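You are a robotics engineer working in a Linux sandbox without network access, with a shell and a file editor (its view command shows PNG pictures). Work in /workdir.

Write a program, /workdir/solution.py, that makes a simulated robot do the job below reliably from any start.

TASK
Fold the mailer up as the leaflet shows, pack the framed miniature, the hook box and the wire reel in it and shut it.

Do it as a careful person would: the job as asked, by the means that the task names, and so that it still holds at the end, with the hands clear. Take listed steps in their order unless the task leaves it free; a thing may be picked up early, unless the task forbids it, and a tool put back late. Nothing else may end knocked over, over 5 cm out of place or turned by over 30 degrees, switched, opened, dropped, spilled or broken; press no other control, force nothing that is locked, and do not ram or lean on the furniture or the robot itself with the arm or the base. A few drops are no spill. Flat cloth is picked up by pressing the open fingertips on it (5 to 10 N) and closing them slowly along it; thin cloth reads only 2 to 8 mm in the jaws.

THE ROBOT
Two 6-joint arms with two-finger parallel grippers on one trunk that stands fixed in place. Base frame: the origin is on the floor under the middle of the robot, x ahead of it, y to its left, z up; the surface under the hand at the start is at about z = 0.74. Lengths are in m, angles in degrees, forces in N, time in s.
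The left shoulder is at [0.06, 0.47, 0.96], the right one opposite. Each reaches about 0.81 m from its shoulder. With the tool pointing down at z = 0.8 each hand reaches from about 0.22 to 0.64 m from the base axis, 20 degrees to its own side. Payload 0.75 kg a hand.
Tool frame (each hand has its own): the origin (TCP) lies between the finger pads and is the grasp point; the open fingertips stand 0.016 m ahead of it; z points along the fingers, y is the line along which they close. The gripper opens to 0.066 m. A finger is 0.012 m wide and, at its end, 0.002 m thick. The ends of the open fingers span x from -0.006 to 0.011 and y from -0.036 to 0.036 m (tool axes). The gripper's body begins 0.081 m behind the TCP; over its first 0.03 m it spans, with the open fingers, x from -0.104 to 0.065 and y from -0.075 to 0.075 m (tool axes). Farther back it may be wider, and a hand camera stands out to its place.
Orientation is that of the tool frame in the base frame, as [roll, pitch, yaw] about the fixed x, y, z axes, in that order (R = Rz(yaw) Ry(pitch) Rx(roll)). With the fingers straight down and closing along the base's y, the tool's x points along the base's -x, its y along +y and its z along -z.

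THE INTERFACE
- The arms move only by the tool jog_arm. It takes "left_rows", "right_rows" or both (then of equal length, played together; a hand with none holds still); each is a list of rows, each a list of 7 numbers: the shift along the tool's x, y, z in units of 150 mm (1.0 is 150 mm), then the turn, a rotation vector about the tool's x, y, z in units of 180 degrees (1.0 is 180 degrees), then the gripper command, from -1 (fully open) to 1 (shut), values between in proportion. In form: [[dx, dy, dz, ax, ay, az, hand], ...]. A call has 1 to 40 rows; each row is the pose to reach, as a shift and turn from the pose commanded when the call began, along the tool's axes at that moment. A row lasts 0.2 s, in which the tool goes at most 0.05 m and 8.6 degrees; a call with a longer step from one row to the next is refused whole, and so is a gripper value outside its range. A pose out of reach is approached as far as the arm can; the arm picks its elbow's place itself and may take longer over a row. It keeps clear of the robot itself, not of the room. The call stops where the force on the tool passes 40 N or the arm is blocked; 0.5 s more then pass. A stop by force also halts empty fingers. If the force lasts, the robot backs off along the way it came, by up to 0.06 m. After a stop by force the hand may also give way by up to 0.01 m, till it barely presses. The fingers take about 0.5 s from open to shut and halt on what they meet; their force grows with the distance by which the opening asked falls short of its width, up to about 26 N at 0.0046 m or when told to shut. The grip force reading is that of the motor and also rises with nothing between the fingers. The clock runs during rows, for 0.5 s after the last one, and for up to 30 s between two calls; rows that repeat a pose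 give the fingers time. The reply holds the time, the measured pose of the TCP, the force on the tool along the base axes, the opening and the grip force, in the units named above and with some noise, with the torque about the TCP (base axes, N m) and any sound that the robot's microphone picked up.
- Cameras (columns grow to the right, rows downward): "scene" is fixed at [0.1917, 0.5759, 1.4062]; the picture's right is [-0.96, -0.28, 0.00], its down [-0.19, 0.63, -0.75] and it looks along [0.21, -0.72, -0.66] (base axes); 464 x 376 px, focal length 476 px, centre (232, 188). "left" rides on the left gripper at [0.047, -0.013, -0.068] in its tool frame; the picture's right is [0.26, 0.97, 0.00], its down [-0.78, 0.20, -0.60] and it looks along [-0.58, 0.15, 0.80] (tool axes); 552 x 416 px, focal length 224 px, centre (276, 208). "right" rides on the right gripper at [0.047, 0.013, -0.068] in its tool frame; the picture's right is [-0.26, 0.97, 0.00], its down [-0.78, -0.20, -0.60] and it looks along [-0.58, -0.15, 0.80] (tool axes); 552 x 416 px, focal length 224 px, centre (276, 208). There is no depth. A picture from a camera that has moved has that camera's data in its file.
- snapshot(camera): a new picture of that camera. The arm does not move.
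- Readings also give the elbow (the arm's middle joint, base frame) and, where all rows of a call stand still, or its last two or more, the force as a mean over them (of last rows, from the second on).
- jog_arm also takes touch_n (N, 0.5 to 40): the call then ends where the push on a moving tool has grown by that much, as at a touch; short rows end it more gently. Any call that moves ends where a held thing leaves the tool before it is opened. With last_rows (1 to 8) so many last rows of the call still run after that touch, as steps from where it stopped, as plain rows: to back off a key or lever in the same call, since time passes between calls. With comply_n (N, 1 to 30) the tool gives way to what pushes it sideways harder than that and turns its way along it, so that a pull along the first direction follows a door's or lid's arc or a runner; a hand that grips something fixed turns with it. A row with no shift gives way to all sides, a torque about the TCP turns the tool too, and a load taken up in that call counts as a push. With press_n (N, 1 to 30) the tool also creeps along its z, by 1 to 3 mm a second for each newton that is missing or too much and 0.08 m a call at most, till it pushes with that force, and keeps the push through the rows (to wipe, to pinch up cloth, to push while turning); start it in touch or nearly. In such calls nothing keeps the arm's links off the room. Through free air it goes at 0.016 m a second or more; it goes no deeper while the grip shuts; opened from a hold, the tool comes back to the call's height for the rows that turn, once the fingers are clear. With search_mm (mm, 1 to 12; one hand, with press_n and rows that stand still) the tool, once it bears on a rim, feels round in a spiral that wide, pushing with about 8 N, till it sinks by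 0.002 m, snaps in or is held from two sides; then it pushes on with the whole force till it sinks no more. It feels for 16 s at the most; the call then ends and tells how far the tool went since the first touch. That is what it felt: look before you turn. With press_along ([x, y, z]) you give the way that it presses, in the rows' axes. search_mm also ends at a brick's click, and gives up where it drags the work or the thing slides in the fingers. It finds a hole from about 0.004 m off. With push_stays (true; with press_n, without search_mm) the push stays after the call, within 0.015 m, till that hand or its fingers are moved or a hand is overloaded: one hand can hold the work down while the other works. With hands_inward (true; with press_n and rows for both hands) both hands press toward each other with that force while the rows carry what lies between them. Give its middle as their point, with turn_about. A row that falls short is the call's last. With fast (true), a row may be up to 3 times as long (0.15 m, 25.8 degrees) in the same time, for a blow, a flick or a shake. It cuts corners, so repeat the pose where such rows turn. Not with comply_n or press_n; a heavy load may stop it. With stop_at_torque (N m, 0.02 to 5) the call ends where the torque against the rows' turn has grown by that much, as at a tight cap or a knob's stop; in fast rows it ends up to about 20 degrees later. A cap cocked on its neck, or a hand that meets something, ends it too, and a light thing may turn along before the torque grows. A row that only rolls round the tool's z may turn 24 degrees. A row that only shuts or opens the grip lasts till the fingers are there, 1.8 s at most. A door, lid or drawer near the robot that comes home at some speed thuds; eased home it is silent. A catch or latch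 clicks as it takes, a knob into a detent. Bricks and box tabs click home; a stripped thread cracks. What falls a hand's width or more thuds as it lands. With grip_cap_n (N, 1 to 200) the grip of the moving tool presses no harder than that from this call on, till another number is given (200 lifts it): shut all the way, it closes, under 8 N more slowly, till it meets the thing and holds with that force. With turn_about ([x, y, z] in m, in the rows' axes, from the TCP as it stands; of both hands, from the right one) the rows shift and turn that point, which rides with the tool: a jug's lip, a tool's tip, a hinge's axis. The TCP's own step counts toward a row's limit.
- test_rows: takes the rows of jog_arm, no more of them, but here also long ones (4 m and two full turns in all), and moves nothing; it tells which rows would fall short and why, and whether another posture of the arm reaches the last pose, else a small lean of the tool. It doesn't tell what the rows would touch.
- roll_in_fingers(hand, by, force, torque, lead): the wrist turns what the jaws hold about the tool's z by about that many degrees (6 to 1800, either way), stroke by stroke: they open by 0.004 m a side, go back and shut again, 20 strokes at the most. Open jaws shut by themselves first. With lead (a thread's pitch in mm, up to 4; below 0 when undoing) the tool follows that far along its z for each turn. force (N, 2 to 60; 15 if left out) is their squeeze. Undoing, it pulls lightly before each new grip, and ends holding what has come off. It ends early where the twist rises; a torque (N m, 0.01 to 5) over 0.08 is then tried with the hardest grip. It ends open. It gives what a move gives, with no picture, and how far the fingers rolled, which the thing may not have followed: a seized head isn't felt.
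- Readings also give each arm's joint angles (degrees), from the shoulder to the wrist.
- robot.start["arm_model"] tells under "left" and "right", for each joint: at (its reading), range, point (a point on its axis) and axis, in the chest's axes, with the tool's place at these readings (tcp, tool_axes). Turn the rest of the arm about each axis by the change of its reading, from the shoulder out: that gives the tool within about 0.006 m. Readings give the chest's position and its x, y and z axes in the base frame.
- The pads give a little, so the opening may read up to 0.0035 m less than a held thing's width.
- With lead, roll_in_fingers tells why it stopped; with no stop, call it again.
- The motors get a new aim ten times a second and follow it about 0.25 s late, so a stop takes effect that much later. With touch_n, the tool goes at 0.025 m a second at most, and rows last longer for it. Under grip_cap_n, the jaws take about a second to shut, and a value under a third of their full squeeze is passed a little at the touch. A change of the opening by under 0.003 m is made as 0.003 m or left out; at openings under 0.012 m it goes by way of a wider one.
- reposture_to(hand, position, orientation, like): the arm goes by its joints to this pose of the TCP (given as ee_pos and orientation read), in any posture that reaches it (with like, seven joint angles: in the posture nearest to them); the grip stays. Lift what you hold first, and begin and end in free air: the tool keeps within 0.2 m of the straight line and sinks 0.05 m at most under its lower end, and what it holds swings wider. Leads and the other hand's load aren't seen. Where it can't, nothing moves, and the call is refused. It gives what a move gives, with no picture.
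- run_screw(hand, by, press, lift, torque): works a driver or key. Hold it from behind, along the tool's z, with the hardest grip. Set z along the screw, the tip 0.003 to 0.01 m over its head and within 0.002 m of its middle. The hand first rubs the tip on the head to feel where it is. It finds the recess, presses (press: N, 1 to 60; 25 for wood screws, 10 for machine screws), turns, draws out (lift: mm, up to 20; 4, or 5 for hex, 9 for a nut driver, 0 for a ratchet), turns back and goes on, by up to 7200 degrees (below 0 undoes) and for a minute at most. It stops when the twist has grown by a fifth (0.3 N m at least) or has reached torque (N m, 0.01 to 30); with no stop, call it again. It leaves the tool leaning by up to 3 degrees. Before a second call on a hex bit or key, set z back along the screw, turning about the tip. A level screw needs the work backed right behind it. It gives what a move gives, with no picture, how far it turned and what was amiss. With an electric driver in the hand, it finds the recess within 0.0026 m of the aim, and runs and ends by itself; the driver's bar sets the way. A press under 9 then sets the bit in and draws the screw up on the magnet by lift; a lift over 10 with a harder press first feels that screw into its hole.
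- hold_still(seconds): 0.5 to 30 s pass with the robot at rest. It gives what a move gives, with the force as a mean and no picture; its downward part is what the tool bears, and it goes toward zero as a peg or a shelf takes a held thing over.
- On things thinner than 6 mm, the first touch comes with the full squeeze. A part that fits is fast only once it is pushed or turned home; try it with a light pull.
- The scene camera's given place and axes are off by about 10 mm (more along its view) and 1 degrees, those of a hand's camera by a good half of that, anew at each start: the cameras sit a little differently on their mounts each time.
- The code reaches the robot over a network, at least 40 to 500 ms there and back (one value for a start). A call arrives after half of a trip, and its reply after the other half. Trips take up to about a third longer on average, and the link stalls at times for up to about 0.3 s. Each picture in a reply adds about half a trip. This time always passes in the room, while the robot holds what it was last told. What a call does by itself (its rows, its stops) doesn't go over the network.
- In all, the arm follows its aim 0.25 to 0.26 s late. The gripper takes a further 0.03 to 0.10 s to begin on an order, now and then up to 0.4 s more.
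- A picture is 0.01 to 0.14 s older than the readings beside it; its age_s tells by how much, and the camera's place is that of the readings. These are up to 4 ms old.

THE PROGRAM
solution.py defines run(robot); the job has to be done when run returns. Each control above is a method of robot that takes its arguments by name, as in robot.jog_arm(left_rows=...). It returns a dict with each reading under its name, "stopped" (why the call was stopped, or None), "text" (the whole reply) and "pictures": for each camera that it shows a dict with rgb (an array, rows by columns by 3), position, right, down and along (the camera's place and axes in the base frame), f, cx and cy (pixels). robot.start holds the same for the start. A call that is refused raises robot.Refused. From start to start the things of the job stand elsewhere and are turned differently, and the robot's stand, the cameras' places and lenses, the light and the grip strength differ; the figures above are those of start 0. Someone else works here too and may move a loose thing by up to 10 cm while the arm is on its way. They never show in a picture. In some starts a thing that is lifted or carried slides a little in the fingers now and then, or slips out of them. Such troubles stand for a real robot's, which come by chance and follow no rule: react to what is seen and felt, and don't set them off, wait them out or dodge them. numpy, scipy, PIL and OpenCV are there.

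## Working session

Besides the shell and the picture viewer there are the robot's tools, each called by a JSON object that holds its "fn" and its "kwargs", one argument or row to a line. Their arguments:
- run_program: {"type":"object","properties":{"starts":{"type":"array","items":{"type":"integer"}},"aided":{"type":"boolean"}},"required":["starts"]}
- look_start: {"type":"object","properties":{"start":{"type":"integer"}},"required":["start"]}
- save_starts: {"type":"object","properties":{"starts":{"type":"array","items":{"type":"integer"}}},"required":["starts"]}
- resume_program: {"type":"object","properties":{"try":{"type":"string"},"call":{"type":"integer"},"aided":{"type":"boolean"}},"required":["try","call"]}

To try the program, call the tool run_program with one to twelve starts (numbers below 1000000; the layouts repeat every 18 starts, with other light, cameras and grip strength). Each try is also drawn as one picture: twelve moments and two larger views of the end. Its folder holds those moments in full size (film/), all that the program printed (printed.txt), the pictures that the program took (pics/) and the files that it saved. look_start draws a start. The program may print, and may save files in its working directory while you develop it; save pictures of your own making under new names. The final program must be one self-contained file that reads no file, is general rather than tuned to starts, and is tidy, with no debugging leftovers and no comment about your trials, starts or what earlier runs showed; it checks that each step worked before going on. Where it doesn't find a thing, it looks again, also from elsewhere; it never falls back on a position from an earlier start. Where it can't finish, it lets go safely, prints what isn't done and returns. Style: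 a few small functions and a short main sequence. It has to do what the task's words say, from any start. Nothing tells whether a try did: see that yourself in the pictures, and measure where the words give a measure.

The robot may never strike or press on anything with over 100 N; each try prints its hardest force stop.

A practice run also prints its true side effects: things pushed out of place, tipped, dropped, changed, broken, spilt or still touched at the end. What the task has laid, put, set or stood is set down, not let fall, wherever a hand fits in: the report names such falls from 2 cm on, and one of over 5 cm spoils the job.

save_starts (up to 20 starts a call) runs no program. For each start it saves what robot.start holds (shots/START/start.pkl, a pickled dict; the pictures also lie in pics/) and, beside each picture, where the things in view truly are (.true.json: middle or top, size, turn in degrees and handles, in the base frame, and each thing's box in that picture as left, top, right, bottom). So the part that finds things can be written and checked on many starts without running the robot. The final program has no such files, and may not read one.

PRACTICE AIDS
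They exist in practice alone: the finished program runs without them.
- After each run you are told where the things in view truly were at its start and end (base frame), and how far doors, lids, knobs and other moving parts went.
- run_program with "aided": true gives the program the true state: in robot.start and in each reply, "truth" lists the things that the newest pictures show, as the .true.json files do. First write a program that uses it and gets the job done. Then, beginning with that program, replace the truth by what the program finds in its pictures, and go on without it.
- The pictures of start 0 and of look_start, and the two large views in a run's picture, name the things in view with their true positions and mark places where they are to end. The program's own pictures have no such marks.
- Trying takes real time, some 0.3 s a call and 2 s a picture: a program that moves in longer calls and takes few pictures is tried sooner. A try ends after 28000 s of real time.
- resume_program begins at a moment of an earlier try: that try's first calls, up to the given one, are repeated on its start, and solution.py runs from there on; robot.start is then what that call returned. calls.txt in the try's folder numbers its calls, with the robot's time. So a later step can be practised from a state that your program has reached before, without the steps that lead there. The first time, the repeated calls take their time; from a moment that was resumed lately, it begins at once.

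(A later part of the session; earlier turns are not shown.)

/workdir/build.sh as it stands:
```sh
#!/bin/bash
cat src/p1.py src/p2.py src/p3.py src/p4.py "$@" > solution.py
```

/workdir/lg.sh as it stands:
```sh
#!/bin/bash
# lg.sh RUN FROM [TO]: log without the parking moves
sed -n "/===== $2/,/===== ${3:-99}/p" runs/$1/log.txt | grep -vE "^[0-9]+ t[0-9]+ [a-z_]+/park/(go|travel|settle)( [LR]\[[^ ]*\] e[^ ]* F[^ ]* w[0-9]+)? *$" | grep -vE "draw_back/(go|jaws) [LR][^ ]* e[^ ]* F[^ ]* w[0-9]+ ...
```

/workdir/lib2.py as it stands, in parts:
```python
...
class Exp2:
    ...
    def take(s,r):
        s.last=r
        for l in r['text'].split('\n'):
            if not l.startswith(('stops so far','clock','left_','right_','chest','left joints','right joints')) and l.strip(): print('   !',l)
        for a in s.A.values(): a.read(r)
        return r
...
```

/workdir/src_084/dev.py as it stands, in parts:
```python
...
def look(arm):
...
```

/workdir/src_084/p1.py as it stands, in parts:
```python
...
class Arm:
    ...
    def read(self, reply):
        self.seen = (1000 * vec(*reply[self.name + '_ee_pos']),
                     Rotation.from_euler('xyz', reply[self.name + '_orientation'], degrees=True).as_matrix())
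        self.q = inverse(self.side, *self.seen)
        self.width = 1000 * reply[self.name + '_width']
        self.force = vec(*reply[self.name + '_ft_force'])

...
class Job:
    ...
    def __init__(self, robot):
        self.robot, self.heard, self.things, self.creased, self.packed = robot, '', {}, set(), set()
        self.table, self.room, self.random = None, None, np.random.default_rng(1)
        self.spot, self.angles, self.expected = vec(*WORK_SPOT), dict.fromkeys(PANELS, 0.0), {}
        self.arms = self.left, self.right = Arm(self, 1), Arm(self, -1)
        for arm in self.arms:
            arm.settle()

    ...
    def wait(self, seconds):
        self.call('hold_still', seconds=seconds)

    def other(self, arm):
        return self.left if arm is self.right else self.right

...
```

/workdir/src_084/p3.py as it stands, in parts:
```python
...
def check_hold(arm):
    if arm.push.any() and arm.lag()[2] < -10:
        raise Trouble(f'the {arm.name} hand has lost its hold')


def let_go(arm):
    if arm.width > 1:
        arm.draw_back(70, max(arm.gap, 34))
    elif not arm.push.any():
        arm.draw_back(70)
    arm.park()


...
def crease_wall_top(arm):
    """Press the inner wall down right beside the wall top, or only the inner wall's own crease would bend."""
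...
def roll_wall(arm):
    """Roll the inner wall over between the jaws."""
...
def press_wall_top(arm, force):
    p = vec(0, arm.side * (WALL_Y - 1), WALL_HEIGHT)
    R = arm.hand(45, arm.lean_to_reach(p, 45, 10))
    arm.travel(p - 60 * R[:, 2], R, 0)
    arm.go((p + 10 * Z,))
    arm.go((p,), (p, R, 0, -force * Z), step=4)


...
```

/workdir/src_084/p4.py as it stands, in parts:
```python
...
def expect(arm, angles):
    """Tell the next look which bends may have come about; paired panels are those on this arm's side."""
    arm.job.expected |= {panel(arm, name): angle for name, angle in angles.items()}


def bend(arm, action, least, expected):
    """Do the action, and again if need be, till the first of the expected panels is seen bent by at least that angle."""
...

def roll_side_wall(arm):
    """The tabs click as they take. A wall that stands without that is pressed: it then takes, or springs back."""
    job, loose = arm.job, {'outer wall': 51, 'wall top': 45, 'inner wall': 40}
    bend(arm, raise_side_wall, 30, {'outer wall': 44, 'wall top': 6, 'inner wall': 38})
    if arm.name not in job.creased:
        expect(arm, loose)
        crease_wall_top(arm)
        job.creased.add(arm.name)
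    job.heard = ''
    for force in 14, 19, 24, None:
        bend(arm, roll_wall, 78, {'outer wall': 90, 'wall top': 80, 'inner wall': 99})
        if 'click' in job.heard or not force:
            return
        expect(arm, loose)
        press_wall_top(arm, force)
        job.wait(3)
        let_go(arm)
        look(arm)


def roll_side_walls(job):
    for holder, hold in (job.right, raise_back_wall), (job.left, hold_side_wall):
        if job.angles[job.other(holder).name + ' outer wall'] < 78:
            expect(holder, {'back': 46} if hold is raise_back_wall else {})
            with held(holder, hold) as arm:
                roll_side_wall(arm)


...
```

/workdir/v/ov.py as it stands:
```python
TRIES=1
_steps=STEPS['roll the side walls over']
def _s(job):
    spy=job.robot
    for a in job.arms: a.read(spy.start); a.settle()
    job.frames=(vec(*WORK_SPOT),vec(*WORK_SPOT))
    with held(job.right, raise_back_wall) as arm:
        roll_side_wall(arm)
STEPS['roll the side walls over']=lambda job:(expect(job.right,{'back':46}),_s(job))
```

```bash
cd /workdir && W=200 ./lg.sh 088_start1051 6 | head -62; ls -la --time-style=full-iso runs/088_start1051 | head; for r in runs/080_start*; do n=${r##*start}; [ $((n%18)) = 7 ] && echo $r && W=200 ./lg.sh ${r#runs/} 6 7 | grep -E "crease_wall_top|rock_wall" | head -16; done
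```

```text
# ===== 6 roll the side walls over
395 settle Ri=22 Li=18 Rfe=93 Lfe=89 Lt=2 Rbe=90 Lbe=92 M[1,1,1,1,0] F[75,371,-99,8,0] H[28,-385,94,8,0] W[175,-275,28,8,0]
396 settle 
398 more_views/snap 
# look err [ 1.1 -2.  -0.5] 
399 pinch/travel R[71,-101,106] e[1,-1,-1] F[-7,-6,1] w37 back=44
400 pinch/go R[53,-101,38] e[0,-1,-1] F[0,0,3] w37 front=83 M[-1,2,1,3,1]
401 pinch/jaws R[51,-100,35] e[-2,0,-4] F[1,1,2] w10 
402 pinch/jaws R[50,-101,35] e[-3,-1,-3] F[-2,-2,2] w2 M[-2,-1,1,4,2]
403 steer_back_wall/go R[29,-101,29] e[1,0,0] F[4,5,-3] w2 back=77
404 raise_back_wall/go R[27,-102,27] e[-2,-2,-2] F[0,-2,8] w2 M[-4,0,0,1,0]
406 more_views/snap 
# look err [ 0.4 -0.3  0.2] 
408 raise_side_wall/go L[-3,215,18] e[-1,1,-1] F[-3,1,2] w66 
409 raise_side_wall/go L[-2,50,84] e[1,1,0] F[-2,6,2] w66 Li=72 Lt=15 Lo=78
410 raise_side_wall/wait R[31,-102,27] e[-2,-2,-2] F[-1,-1,9] w2 
411 raise_side_wall/go L[-2,148,140] e[0,1,0] F[0,1,-3] w66 Li=40 Lt=5
415 more_views/snap 
# look err [ 0.2 -0.1  0.1] 
417 crease_wall_top/go L[-2,176,54] e[0,1,-1] F[1,1,2] w0 Li=42 Lo=44
418 crease_wall_top/go L[-1,94,68] e[1,-5,1] F[5,0,21] w0 Li=39 Lfe=109 Lt=70 Lo=92 Lbe=102
419 crease_wall_top/go L[-1,94,67] e[1,-5,1] F[8,-2,29] w0 Lfe=107 Lt=71
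420 crease_wall_top/wait L[-1,94,67] e[1,-5,1] F[7,-2,27] w0 R[31,-101,27] e[-2,-2,-2] F[0,0,8] w2 Li=30 Lt=74 Lbe=104
421 crease_wall_top/go L[-3,185,130] e[-1,0,0] F[-1,-1,-4] w0 Li=37 Lt=42 back=79
425 more_views/snap 
# look err [ 0.7  0.3 -0.8] 
427 roll_wall/go L[-5,204,57] e[0,0,0] F[0,-1,2] w66 Lfe=89 Lo=52
428 roll_wall/go L[-1,87,21] e[1,-1,1] F[-2,4,3] w35 Li=87 Lt=65 Lo=90 Lbe=92
429 roll_wall/go L[-3,88,23] e[-1,-3,2] F[4,-6,-2] w35 Lbe=89
430 roll_wall/jaws L[-2,91,22] e[0,0,1] F[1,-5,0] w26 Li=96
431 roll_wall/go L[-2,94,24] e[0,-1,0] F[2,-5,-2] w26 Li=101 Lt=62 M[0,-1,1,2,0]
432 roll_wall/jaws L[-1,96,25] e[1,1,1] F[0,1,4] w15 !stopped in row 1 (left hand): the held thing left the tool; the commanded pose is now the measured one Li=110
433 recover/go R[32,-102,26] e[-1,-3,-2] F[-1,-1,11] w2 
434 roll_wall/jaws L[-1,96,24] e[1,1,0] F[1,1,5] w15 
435 rock_wall/go L[-4,98,44] e[-2,0,-4] F[3,-6,-5] w14 Lt=58 Ro=2 M[1,2,0,4,1]
436 rock_wall/jaws L[-5,100,44] e[-3,2,-4] F[3,-6,0] w8 Li=120
437 rock_wall/go L[-6,103,39] e[-4,1,-9] F[-1,4,10] w13 Lt=61 M[0,2,0,1,0]
438 rock_wall/wait L[-6,103,39] e[-4,1,-9] F[-2,3,10] w13 R[31,-100,26] e[-3,-1,-3] F[-1,-1,9] w2 
439 rock_wall/go L[-4,102,40] e[-2,0,1] F[-2,6,2] w13 
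440 roll_wall/jaws L[-2,100,42] e[0,-2,3] F[-1,4,-1] w14 Li=118 M[2,0,0,2,0]
441 rock_wall/go L[-5,97,50] e[-3,-1,-3] F[3,-5,-4] w14 Li=108 Lt=57
442 rock_wall/jaws L[-5,99,50] e[-3,1,-3] F[2,-5,0] w8 Li=119 Lt=60
443 rock_wall/go L[-5,101,48] e[-3,-1,-5] F[-2,3,15] w12 Lt=62
444 rock_wall/wait L[-5,101,48] e[-3,-1,-5] F[-1,2,14] w12 R[32,-102,25] e[-2,-3,-3] F[1,-1,9] w2 
445 rock_wall/go L[-4,101,49] e[-2,-1,1] F[-2,3,0] w12 
446 roll_wall/jaws L[-3,100,51] e[-1,-2,2] F[-1,1,0] w16 Li=115 Lfe=91 Lt=58 Lbe=91
447 rock_wall/go L[-3,98,50] e[-1,0,-1] F[3,-5,-1] w15 Li=105
448 rock_wall/jaws L[-3,99,50] e[-1,1,-1] F[1,-4,-1] w8 Li=118 Lt=61
449 rock_wall/go L[-3,101,48] e[-1,-1,-3] F[-1,1,18] w13 Li=117 Lt=63
450 rock_wall/wait L[-3,101,48] e[-1,-1,-3] F[-1,2,18] w13 R[32,-102,25] e[-1,-3,-3] F[-1,-2,9] w2 
451 rock_wall/go L[-3,101,51] e[-1,-1,2] F[-2,3,0] w13 Li=119 Lt=61
452 roll_wall/jaws L[-3,101,51] e[-1,-1,3] F[-1,3,0] w16 Lt=58 Rbe=88
453 draw_back/go L[-2,101,52] e[0,-1,4] F[1,0,-1] w16 Li=116 M[4,1,-1,2,0]
454 draw_back/jaws L[-1,99,52] e[1,-2,4] F[2,-2,-1] w50 Li=92 Lfe=89 Lt=51 Lo=87 Lbe=89
455 draw_back/go L[-30,79,105] e[1,1,-2] F[0,0,-2] w50 Li=71 Lt=42 Lo=52 back=81
457 park/travel L[-55,200,174] e[0,0,-1] F[4,-3,0] w66 lid=-4
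459 more_views/snap 
# look err [ 0.3 -1.5 -0.6] Li 38/71 
461 roll_wall/go L[-5,205,55] e[-1,1,-2] F[2,-1,2] w66 
462 roll_wall/go L[-1,89,19] e[1,1,-1] F[-1,6,3] w34 Li=98 Lt=57 Lo=88
463 roll_wall/go L[-2,91,19] e[0,0,-2] F[3,-6,-2] w34 
464 roll_wall/jaws L[-2,93,20] e[0,2,-1] F[2,-3,-2] w26 Li=103 Lt=58
total 2428
drwxr-xr-x   4 agent agent    4096 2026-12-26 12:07:13.726811008 +0000 .
drwxr-xr-x 259 agent agent   12288 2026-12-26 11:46:39.678758958 +0000 ..
-rw-r--r--   1 agent agent   10932 1970-01-01 00:00:00.000000000 +0000 calls.txt
drwxr-xr-x   2 agent agent    4096 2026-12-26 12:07:13.598811003 +0000 film
-rw-r--r--   1 agent agent 1305838 1970-01-01 00:00:00.000000000 +0000 film.png
-rw-r--r--   1 agent agent   11075 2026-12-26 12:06:37.420741285 +0000 log.txt
drwxr-xr-x   2 agent agent    4096 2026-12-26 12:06:14.377638374 +0000 pics
-rw-r--r--   1 agent agent      59 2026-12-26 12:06:14.718808520 +0000 printed.txt
-rw-r--r--   1 agent agent   11755 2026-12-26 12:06:14.389208442 +0000 shots.pkl
runs/080_start277
395 crease_wall_top/go L[-3,177,51] e[-1,2,-4] F[1,1,2] w0 Lo=45 Li=40
396 crease_wall_top/go L[-1,95,66] e[1,-4,-1] F[7,1,22] w0 Lbe=114 Lo=92 Lt=79 Li=23 Lfe=106
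397 crease_wall_top/go L[-1,95,66] e[1,-4,-1] F[6,1,27] w0 Lt=81 Li=20
398 crease_wall_top/wait L[-1,95,66] e[1,-4,-1] F[5,3,29] w0 R[34,-100,25] e[-2,-2,-4] F[0,1,9] w2 Lbe=112 Li=18
399 crease_wall_top/go L[-3,185,128] e[-1,0,-2] F[-1,-1,-3] w0 Lt=47 Li=36
413 rock_wall/go L[-4,98,46] e[-2,0,-2] F[3,-7,-5] w15 Lt=70 Li=97 Rbe=89 M[3,-1,-1,2,0]
414 rock_wall/jaws L[-4,100,47] e[-2,2,-1] F[1,-5,-2] w8 Li=112
415 rock_wall/go L[-4,101,45] e[-2,-1,-3] F[-3,3,16] w12 !heard: click, click Lt=80 Li=100
416 rock_wall/wait L[-4,101,45] e[-2,-1,-3] F[-2,3,16] w12 R[34,-102,25] e[-1,-4,-4] F[1,-1,6] w2 
417 rock_wall/go L[-4,100,47] e[-2,-2,1] F[-1,2,-1] w12 
449 crease_wall_top/go R[-3,-176,53] e[-1,-1,-2] F[0,0,3] w0 Ri=41 Ro=45
450 crease_wall_top/go R[1,-97,67] e[3,2,0] F[5,-3,25] w0 Rt=86 Rbe=92 Ro=90 Rfe=92
451 crease_wall_top/go R[1,-97,67] e[3,2,0] F[6,-3,26] w0 
452 crease_wall_top/wait L[-21,100,38] e[-1,2,-3] F[0,-2,13] w8 R[0,-97,67] e[2,2,0] F[6,-2,26] w0 Ri=39 M[-1,0,1,1,0]
453 crease_wall_top/go R[-2,-185,129] e[0,0,-1] F[0,0,-4] w0 Rt=50
465 rock_wall/go R[-5,-98,44] e[-3,0,-4] F[1,7,-7] w15 M[-3,-3,-1,10,5]
```

```bash
cd /workdir && python3 - <<'P'
p=open('src/p4.py').read()
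old=p[p.index('def roll_side_wall(arm):'):p.index('def roll_side_walls(job):')]
new='''def roll_side_wall(arm):
    """The tabs click as they take. A wall that stands without that is pressed: it then takes, or springs back."""
    job, loose = arm.job, {'outer wall': 51, 'wall top': 45, 'inner wall': 40}
    rolled = {'outer wall': 90, 'wall top': 80, 'inner wall': 99}

    def crease_and_roll(arm):
        expect(arm, loose)
        crease_wall_top(arm)
        look(arm)
        check_hold(job.other(arm))
        expect(arm, rolled)
        roll_wall(arm)

    bend(arm, raise_side_wall, 30, {'outer wall': 44, 'wall top': 6, 'inner wall': 38})
    job.heard = ''
    for force in 14, 19, 24, None:
        bend(arm, crease_and_roll, 78, rolled)
        if 'click' in job.heard or not force:
            return
        expect(arm, loose)
        press_wall_top(arm, force)
        job.wait(3)
        let_go(arm)
        look(arm)


'''
open('src/p4.py','w').write(p.replace(old,new))
p=open('src/p1.py').read()
a="self.robot, self.heard, self.things, self.creased, self.packed = robot, '', {}, set(), set()"
assert a in p
open('src/p1.py','w').write(p.replace(a,"self.robot, self.heard, self.things, self.packed = robot, '', {}, set()"))
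P
./res.sh 086_start1051 6 6 v/ov.py
```

```text
call 394
```

{"fn": "resume_program", "kwargs": {
  "try": "086_start1051",
  "call": 394,
  "aided": true
}}

```text
start 1051: the program ran to its end; ended at 1195 s after 177 calls; force stops 0; side effects: none; picture: runs/089_start1051/film.png
truly, at the start (base frame, m): mailer middle [0.305, -0.096, 0.741], turned -71.0 degrees; framed miniature middle [0.447, 0.354, 0.748], turned -100.0 degrees; mailer inside top [0.309, -0.095, 0.743], turned -71.0 degrees; hook box middle [0.393, -0.401, 0.748], turned 93.0 degrees; wire reel middle [0.541, -0.293, 0.748], turned 27.0 degrees; mailer left back ear middle [0.345, 0.048, 0.741], turned to 0.0 degrees (shut 90.0, open 0.0); mailer left lid wing middle [0.428, 0.068, 0.741], turned to 0.0 degrees (shut 90.0, open 0.0); mailer left outer wall middle [0.261, 0.032, 0.741], turned to -0.0 degrees (shut 90.0, open 0.0); mailer left wall top middle [0.25, 0.065, 0.741], turned to 0.0 degrees (shut 90.0, open 0.0); mailer back wall middle [0.386, -0.068, 0.741], turned to -0.0 degrees (shut 90.0, open 0.0); mailer left inner wall middle [0.239, 0.097, 0.741], turned to 0.0 degrees (shut 90.0, open 0.0); mailer right inner wall middle [0.371, -0.289, 0.741], turned to 0.0 degrees (shut 90.0, open 0.0); mailer right wall top middle [0.36, -0.257, 0.741], turned to 0.0 degrees (shut 90.0, open 0.0); mailer lid middle [0.465, -0.041, 0.741], turned to -0.0 degrees (shut 90.0, open 0.0); mailer right outer wall middle [0.348, -0.224, 0.741], turned to -0.0 degrees (shut 90.0, open 0.0); mailer right back ear middle [0.424, -0.186, 0.741], turned to 0.0 degrees (shut 90.0, open 0.0)
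truly, at the end (base frame, m): mailer middle [0.387, -0.014, 0.741], turned -92.0 degrees; framed miniature middle [0.447, 0.354, 0.748], turned -100.0 degrees; mailer inside top [0.391, -0.015, 0.743], turned -92.0 degrees; hook box middle [0.393, -0.401, 0.748], turned 93.0 degrees; wire reel middle [0.541, -0.293, 0.748], turned 27.0 degrees; mailer left lid wing middle [0.454, 0.099, 0.857], turned to -0.0 degrees (shut 90.0, open 0.0); mailer left wall top middle [0.39, 0.086, 0.805], turned to 79.7 degrees (shut 90.0, open 0.0); mailer right lid wing middle [0.447, -0.132, 0.857], turned to -0.0 degrees (shut 90.0, open 0.0); mailer right inner wall middle [0.381, -0.216, 0.754], turned to 21.7 degrees (shut 90.0, open 0.0); mailer left front ear middle [0.359, 0.087, 0.772], turned to 89.5 degrees (shut 90.0, open 0.0); mailer left outer wall middle [0.39, 0.089, 0.773], turned to 89.6 degrees (shut 90.0, open 0.0); mailer right front ear middle [0.353, -0.112, 0.772], turned to 92.4 degrees (shut 90.0, open 0.0); mailer left inner wall middle [0.39, 0.082, 0.775], turned to 99.5 degrees (shut 90.0, open 0.0); mailer right wall top middle [0.382, -0.184, 0.742], turned to 1.0 degrees (shut 90.0, open 0.0); mailer left back ear middle [0.423, 0.085, 0.773], turned to 89.5 degrees (shut 90.0, open 0.0); mailer right outer wall middle [0.383, -0.149, 0.742], turned to 0.3 degrees (shut 90.0, open 0.0)
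truly, parts that move: mailer left back ear turns from 90 (shut) to 0 (open) degrees: 0 at the start, 0 to 103.6 on the way, 89.5 at the end; mailer left lid wing turns from 90 (shut) to 0 (open) degrees: 0 at the start, 0 to 0 on the way, -0 at the end; mailer left outer wall turns from 90 (shut) to 0 (open) degrees: -0 at the start, -0 to 92.2 on the way, 89.6 at the end; mailer left wall top turns from 90 (shut) to 0 (open) degrees: 0 at the start, 0 to 79.8 on the way, 79.7 at the end; mailer back wall turns from 90 (shut) to 0 (open) degrees: -0 at the start, -0 to 86 on the way, 86 at the end; mailer left inner wall turns from 90 (shut) to 0 (open) degrees: 0 at the start, 0 to 119.2 on the way, 99.5 at the end; mailer right inner wall turns from 90 (shut) to 0 (open) degrees: 0 at the start, 0 to 21.9 on the way, 21.7 at the end; mailer right wall top turns from 90 (shut) to 0 (open) degrees: 0 at the start, 0 to 1 on the way, 1 at the end
```

```bash
cd /workdir && r=$(ls runs | tail -1) && echo $r && W=170 ./lg.sh $r 6 | grep -E "crease_wall_top|look err|click|draw_back|PRINT|rock_wall/wait|state"
```

```text
089_start1051
# look err [ 1.  -2.  -0.5] 
# look err [ 0.1  0.9 -0.5] 
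# look err [-0.  -0.3 -0.8] 
# look err [-0.2 -0.6 -0.8] 
419 crease_wall_top/go L[-2,176,54] e[0,1,-1] F[2,1,2] w0 Li=42 Lo=44
420 crease_wall_top/go L[0,94,67] e[2,-5,1] F[6,2,21] w0 Li=40 Lfe=106 Lt=71 Lo=92 Lbe=101
421 crease_wall_top/go L[0,94,67] e[2,-5,1] F[8,-1,26] w0 Lfe=104
422 crease_wall_top/wait L[-1,94,67] e[1,-5,0] F[8,0,27] w0 R[31,-100,27] e[-2,-2,-2] F[1,0,9] w2 Li=31 Lt=74 Lbe=103
423 crease_wall_top/go L[-2,185,130] e[0,0,0] F[-1,-1,-2] w0 Li=36 Lt=42 back=79
# look err [-0.1 -0.5 -0.6] 
443 rock_wall/wait L[-6,102,40] e[-4,0,-8] F[-2,3,11] w12 R[30,-100,26] e[-2,-2,-2] F[0,0,8] w2 
449 rock_wall/wait L[-4,101,48] e[-2,-1,-5] F[0,1,14] w12 R[31,-101,26] e[-2,-3,-3] F[-1,-1,8] w2 
455 rock_wall/wait L[-3,101,50] e[-1,-1,-1] F[-1,2,18] w13 R[31,-102,26] e[-2,-3,-3] F[1,-1,8] w2 
459 draw_back/jaws L[-1,99,56] e[1,-3,6] F[1,-1,-1] w50 Li=89 Lfe=89 Lt=51 Lo=87 Lbe=89 M[3,0,-1,1,0]
460 draw_back/go L[-30,78,109] e[1,0,0] F[-1,0,-3] w50 Li=71 Lfe=87 Lt=43 Lo=52 back=81
# look err [ 0.5 -0.6  0.1] Lt 67/43 Li 39/71 
466 crease_wall_top/go L[-4,177,52] e[-2,2,-3] F[-1,3,1] w0 Lbe=85
467 crease_wall_top/go L[-4,93,67] e[-2,-6,0] F[3,2,22] w0 Li=73 Lfe=101 Lo=59 Lbe=102
468 crease_wall_top/go L[-4,93,66] e[-2,-6,0] F[4,3,24] w0 
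469 crease_wall_top/wait L[-5,93,66] e[-3,-6,0] F[4,2,25] w0 R[30,-101,26] e[-2,-4,-3] F[0,-1,8] w2 
470 crease_wall_top/go L[-2,184,130] e[0,-1,0] F[0,-1,-3] w0 Li=71
# look err [ 0.  -0.6 -0.7] Lt 67/43 Li 39/71 
485 rock_wall/wait L[-3,101,45] e[-1,0,-3] F[-1,3,15] w12 R[30,-101,25] e[-1,-4,-3] F[1,-1,7] w2 
493 rock_wall/wait L[-3,102,48] e[-1,0,-5] F[-2,3,16] w12 R[30,-100,26] e[-1,-4,-3] F[0,-1,10] w2 
499 rock_wall/wait L[-2,102,48] e[0,0,-3] F[0,3,18] w13 R[31,-101,26] e[-1,-4,-3] F[0,-2,10] w2 
503 draw_back/jaws L[-1,99,53] e[1,-2,5] F[-1,2,-1] w50 Li=90 Lfe=89 Lt=52 Lo=87 Lbe=89
504 draw_back/go L[-30,78,105] e[0,1,-2] F[0,1,-3] w50 Li=71 Lfe=85 Lt=43 Lo=52
# look err [ 0.5 -0.9 -0.5] Lt 67/43 Li 40/71 
510 crease_wall_top/go L[-5,179,50] e[-3,4,-5] F[-2,2,2] w0 Lbe=86
511 crease_wall_top/go L[-4,93,67] e[-2,-6,0] F[4,1,22] w0 Li=73 Lfe=102 Lo=60 Lbe=101
512 crease_wall_top/go L[-5,92,66] e[-3,-7,0] F[6,1,27] w0 
513 crease_wall_top/wait L[-5,92,66] e[-3,-7,0] F[6,1,28] w0 R[30,-101,25] e[-1,-4,-4] F[0,0,8] w2 Lbe=104
514 crease_wall_top/go L[-2,185,129] e[0,0,-1] F[-1,0,-4] w0 Li=71
# look err [ 0.2 -1.5 -0.3] lid 0/-5 Li 40/71 
529 rock_wall/wait L[-3,101,44] e[-1,0,-4] F[0,2,15] w12 R[29,-101,25] e[-1,-5,-4] F[0,-1,8] w2 
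535 rock_wall/wait L[-5,101,48] e[-3,-1,-5] F[-1,1,16] w13 R[29,-102,25] e[-1,-5,-4] F[0,-2,8] w2 
541 rock_wall/wait L[-3,101,48] e[-1,-1,-3] F[-2,4,19] w14 R[29,-102,25] e[-1,-5,-4] F[0,-1,10] w2 
# look err [ 0.4 -1.1 -0.8] lid 0/-6 Lt 80/71 
# look err [ 0.4 -1.3 -0.9] lid 0/-6 Lt 80/74 
562 roll_side_wall/wait L[0,98,68] e[0,0,2] F[0,2,25] w0 R[29,-101,25] e[-1,-6,-4] F[0,-1,8] w2 !heard: click, click Li=100 Lt=80
# look err [ 1.9 -2.5 -0.9] front 81/88 lid 0/-6 WRONG
567 draw_back/go R[28,-95,27] e[-1,-1,-1] F[1,0,-4] w2 Rbe=85 M[4,10,-2,5,2]
568 draw_back/jaws R[28,-93,28] e[0,1,-1] F[1,0,-3] w34 lid=-2 M[8,11,-2,5,4]
569 draw_back/go R[2,-98,91] e[-1,-2,-3] F[3,5,-3] w34 M[13,8,1,1,0]
# state Ri=22 Li=100 Rfe=92 Lfe=90 Lt=80 Lo=90 Rbe=84 Lbe=90 lid=-1 back=86 front=88 spot [373.9 -21.5  -2.9] cpu 5
```

```bash
cd /workdir && cp v/final_084.py solution.py && cp src_084/p*.py src/ && cmp solution.py v/final_084.py && echo same; grep -n -E "pickle|truth|open\(|imwrite|np\.save" solution.py; wc -l solution.py; python3 -m py_compile solution.py && echo compiles; grep -n -E "^(import|from) " solution.py; tail -45 solution.py
```

```text
same
1685 solution.py
compiles
6:from collections import namedtuple
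7:from contextlib import contextmanager
8:from functools import cached_property
9:from itertools import chain
11:import cv2
12:import numpy as np
13:from scipy.spatial.transform import Rotation
        bend(arm, shut_lid, 79, {'lid': 90, 'tuck': 90})
        hold_lid(arm)
    let_go(arm)


STEPS = {'look the table over': survey,
         'bring the blank within reach': bring_within_reach,
         'fold the back ears': fold_back_ears,
         'start the front and back walls': start_walls,
         'raise the front wall': raise_front_wall,
         'fold the front ears': fold_front_ears,
         'roll the side walls over': roll_side_walls,
         'slide the box within reach': centre_box,
         'pack the things': pack_things,
         'fold the lid wings and the tuck flap': fold_lid_flaps,
         'shut the lid': close_lid}


def hands_off(job):
    for arm in job.arms:
        for move in let_go, Arm.park:
            try:
                move(arm)
                break
            except Trouble as trouble:
                print(trouble)


def attempt(job, step):
    """Try a step up to three times; tells whether it worked."""
    for _ in range(3):
        try:
            step(job)
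            return True
        except Exception as trouble:
            print(trouble)
            hands_off(job)
    return False


def run(robot):
    job, to_do = Job(robot), list(STEPS)
    while to_do and attempt(job, STEPS[to_do[0]]):
        to_do.pop(0)
    print('Not done: ' + ', '.join(to_do) if to_do else 'The mailer is folded, packed and shut.')
```

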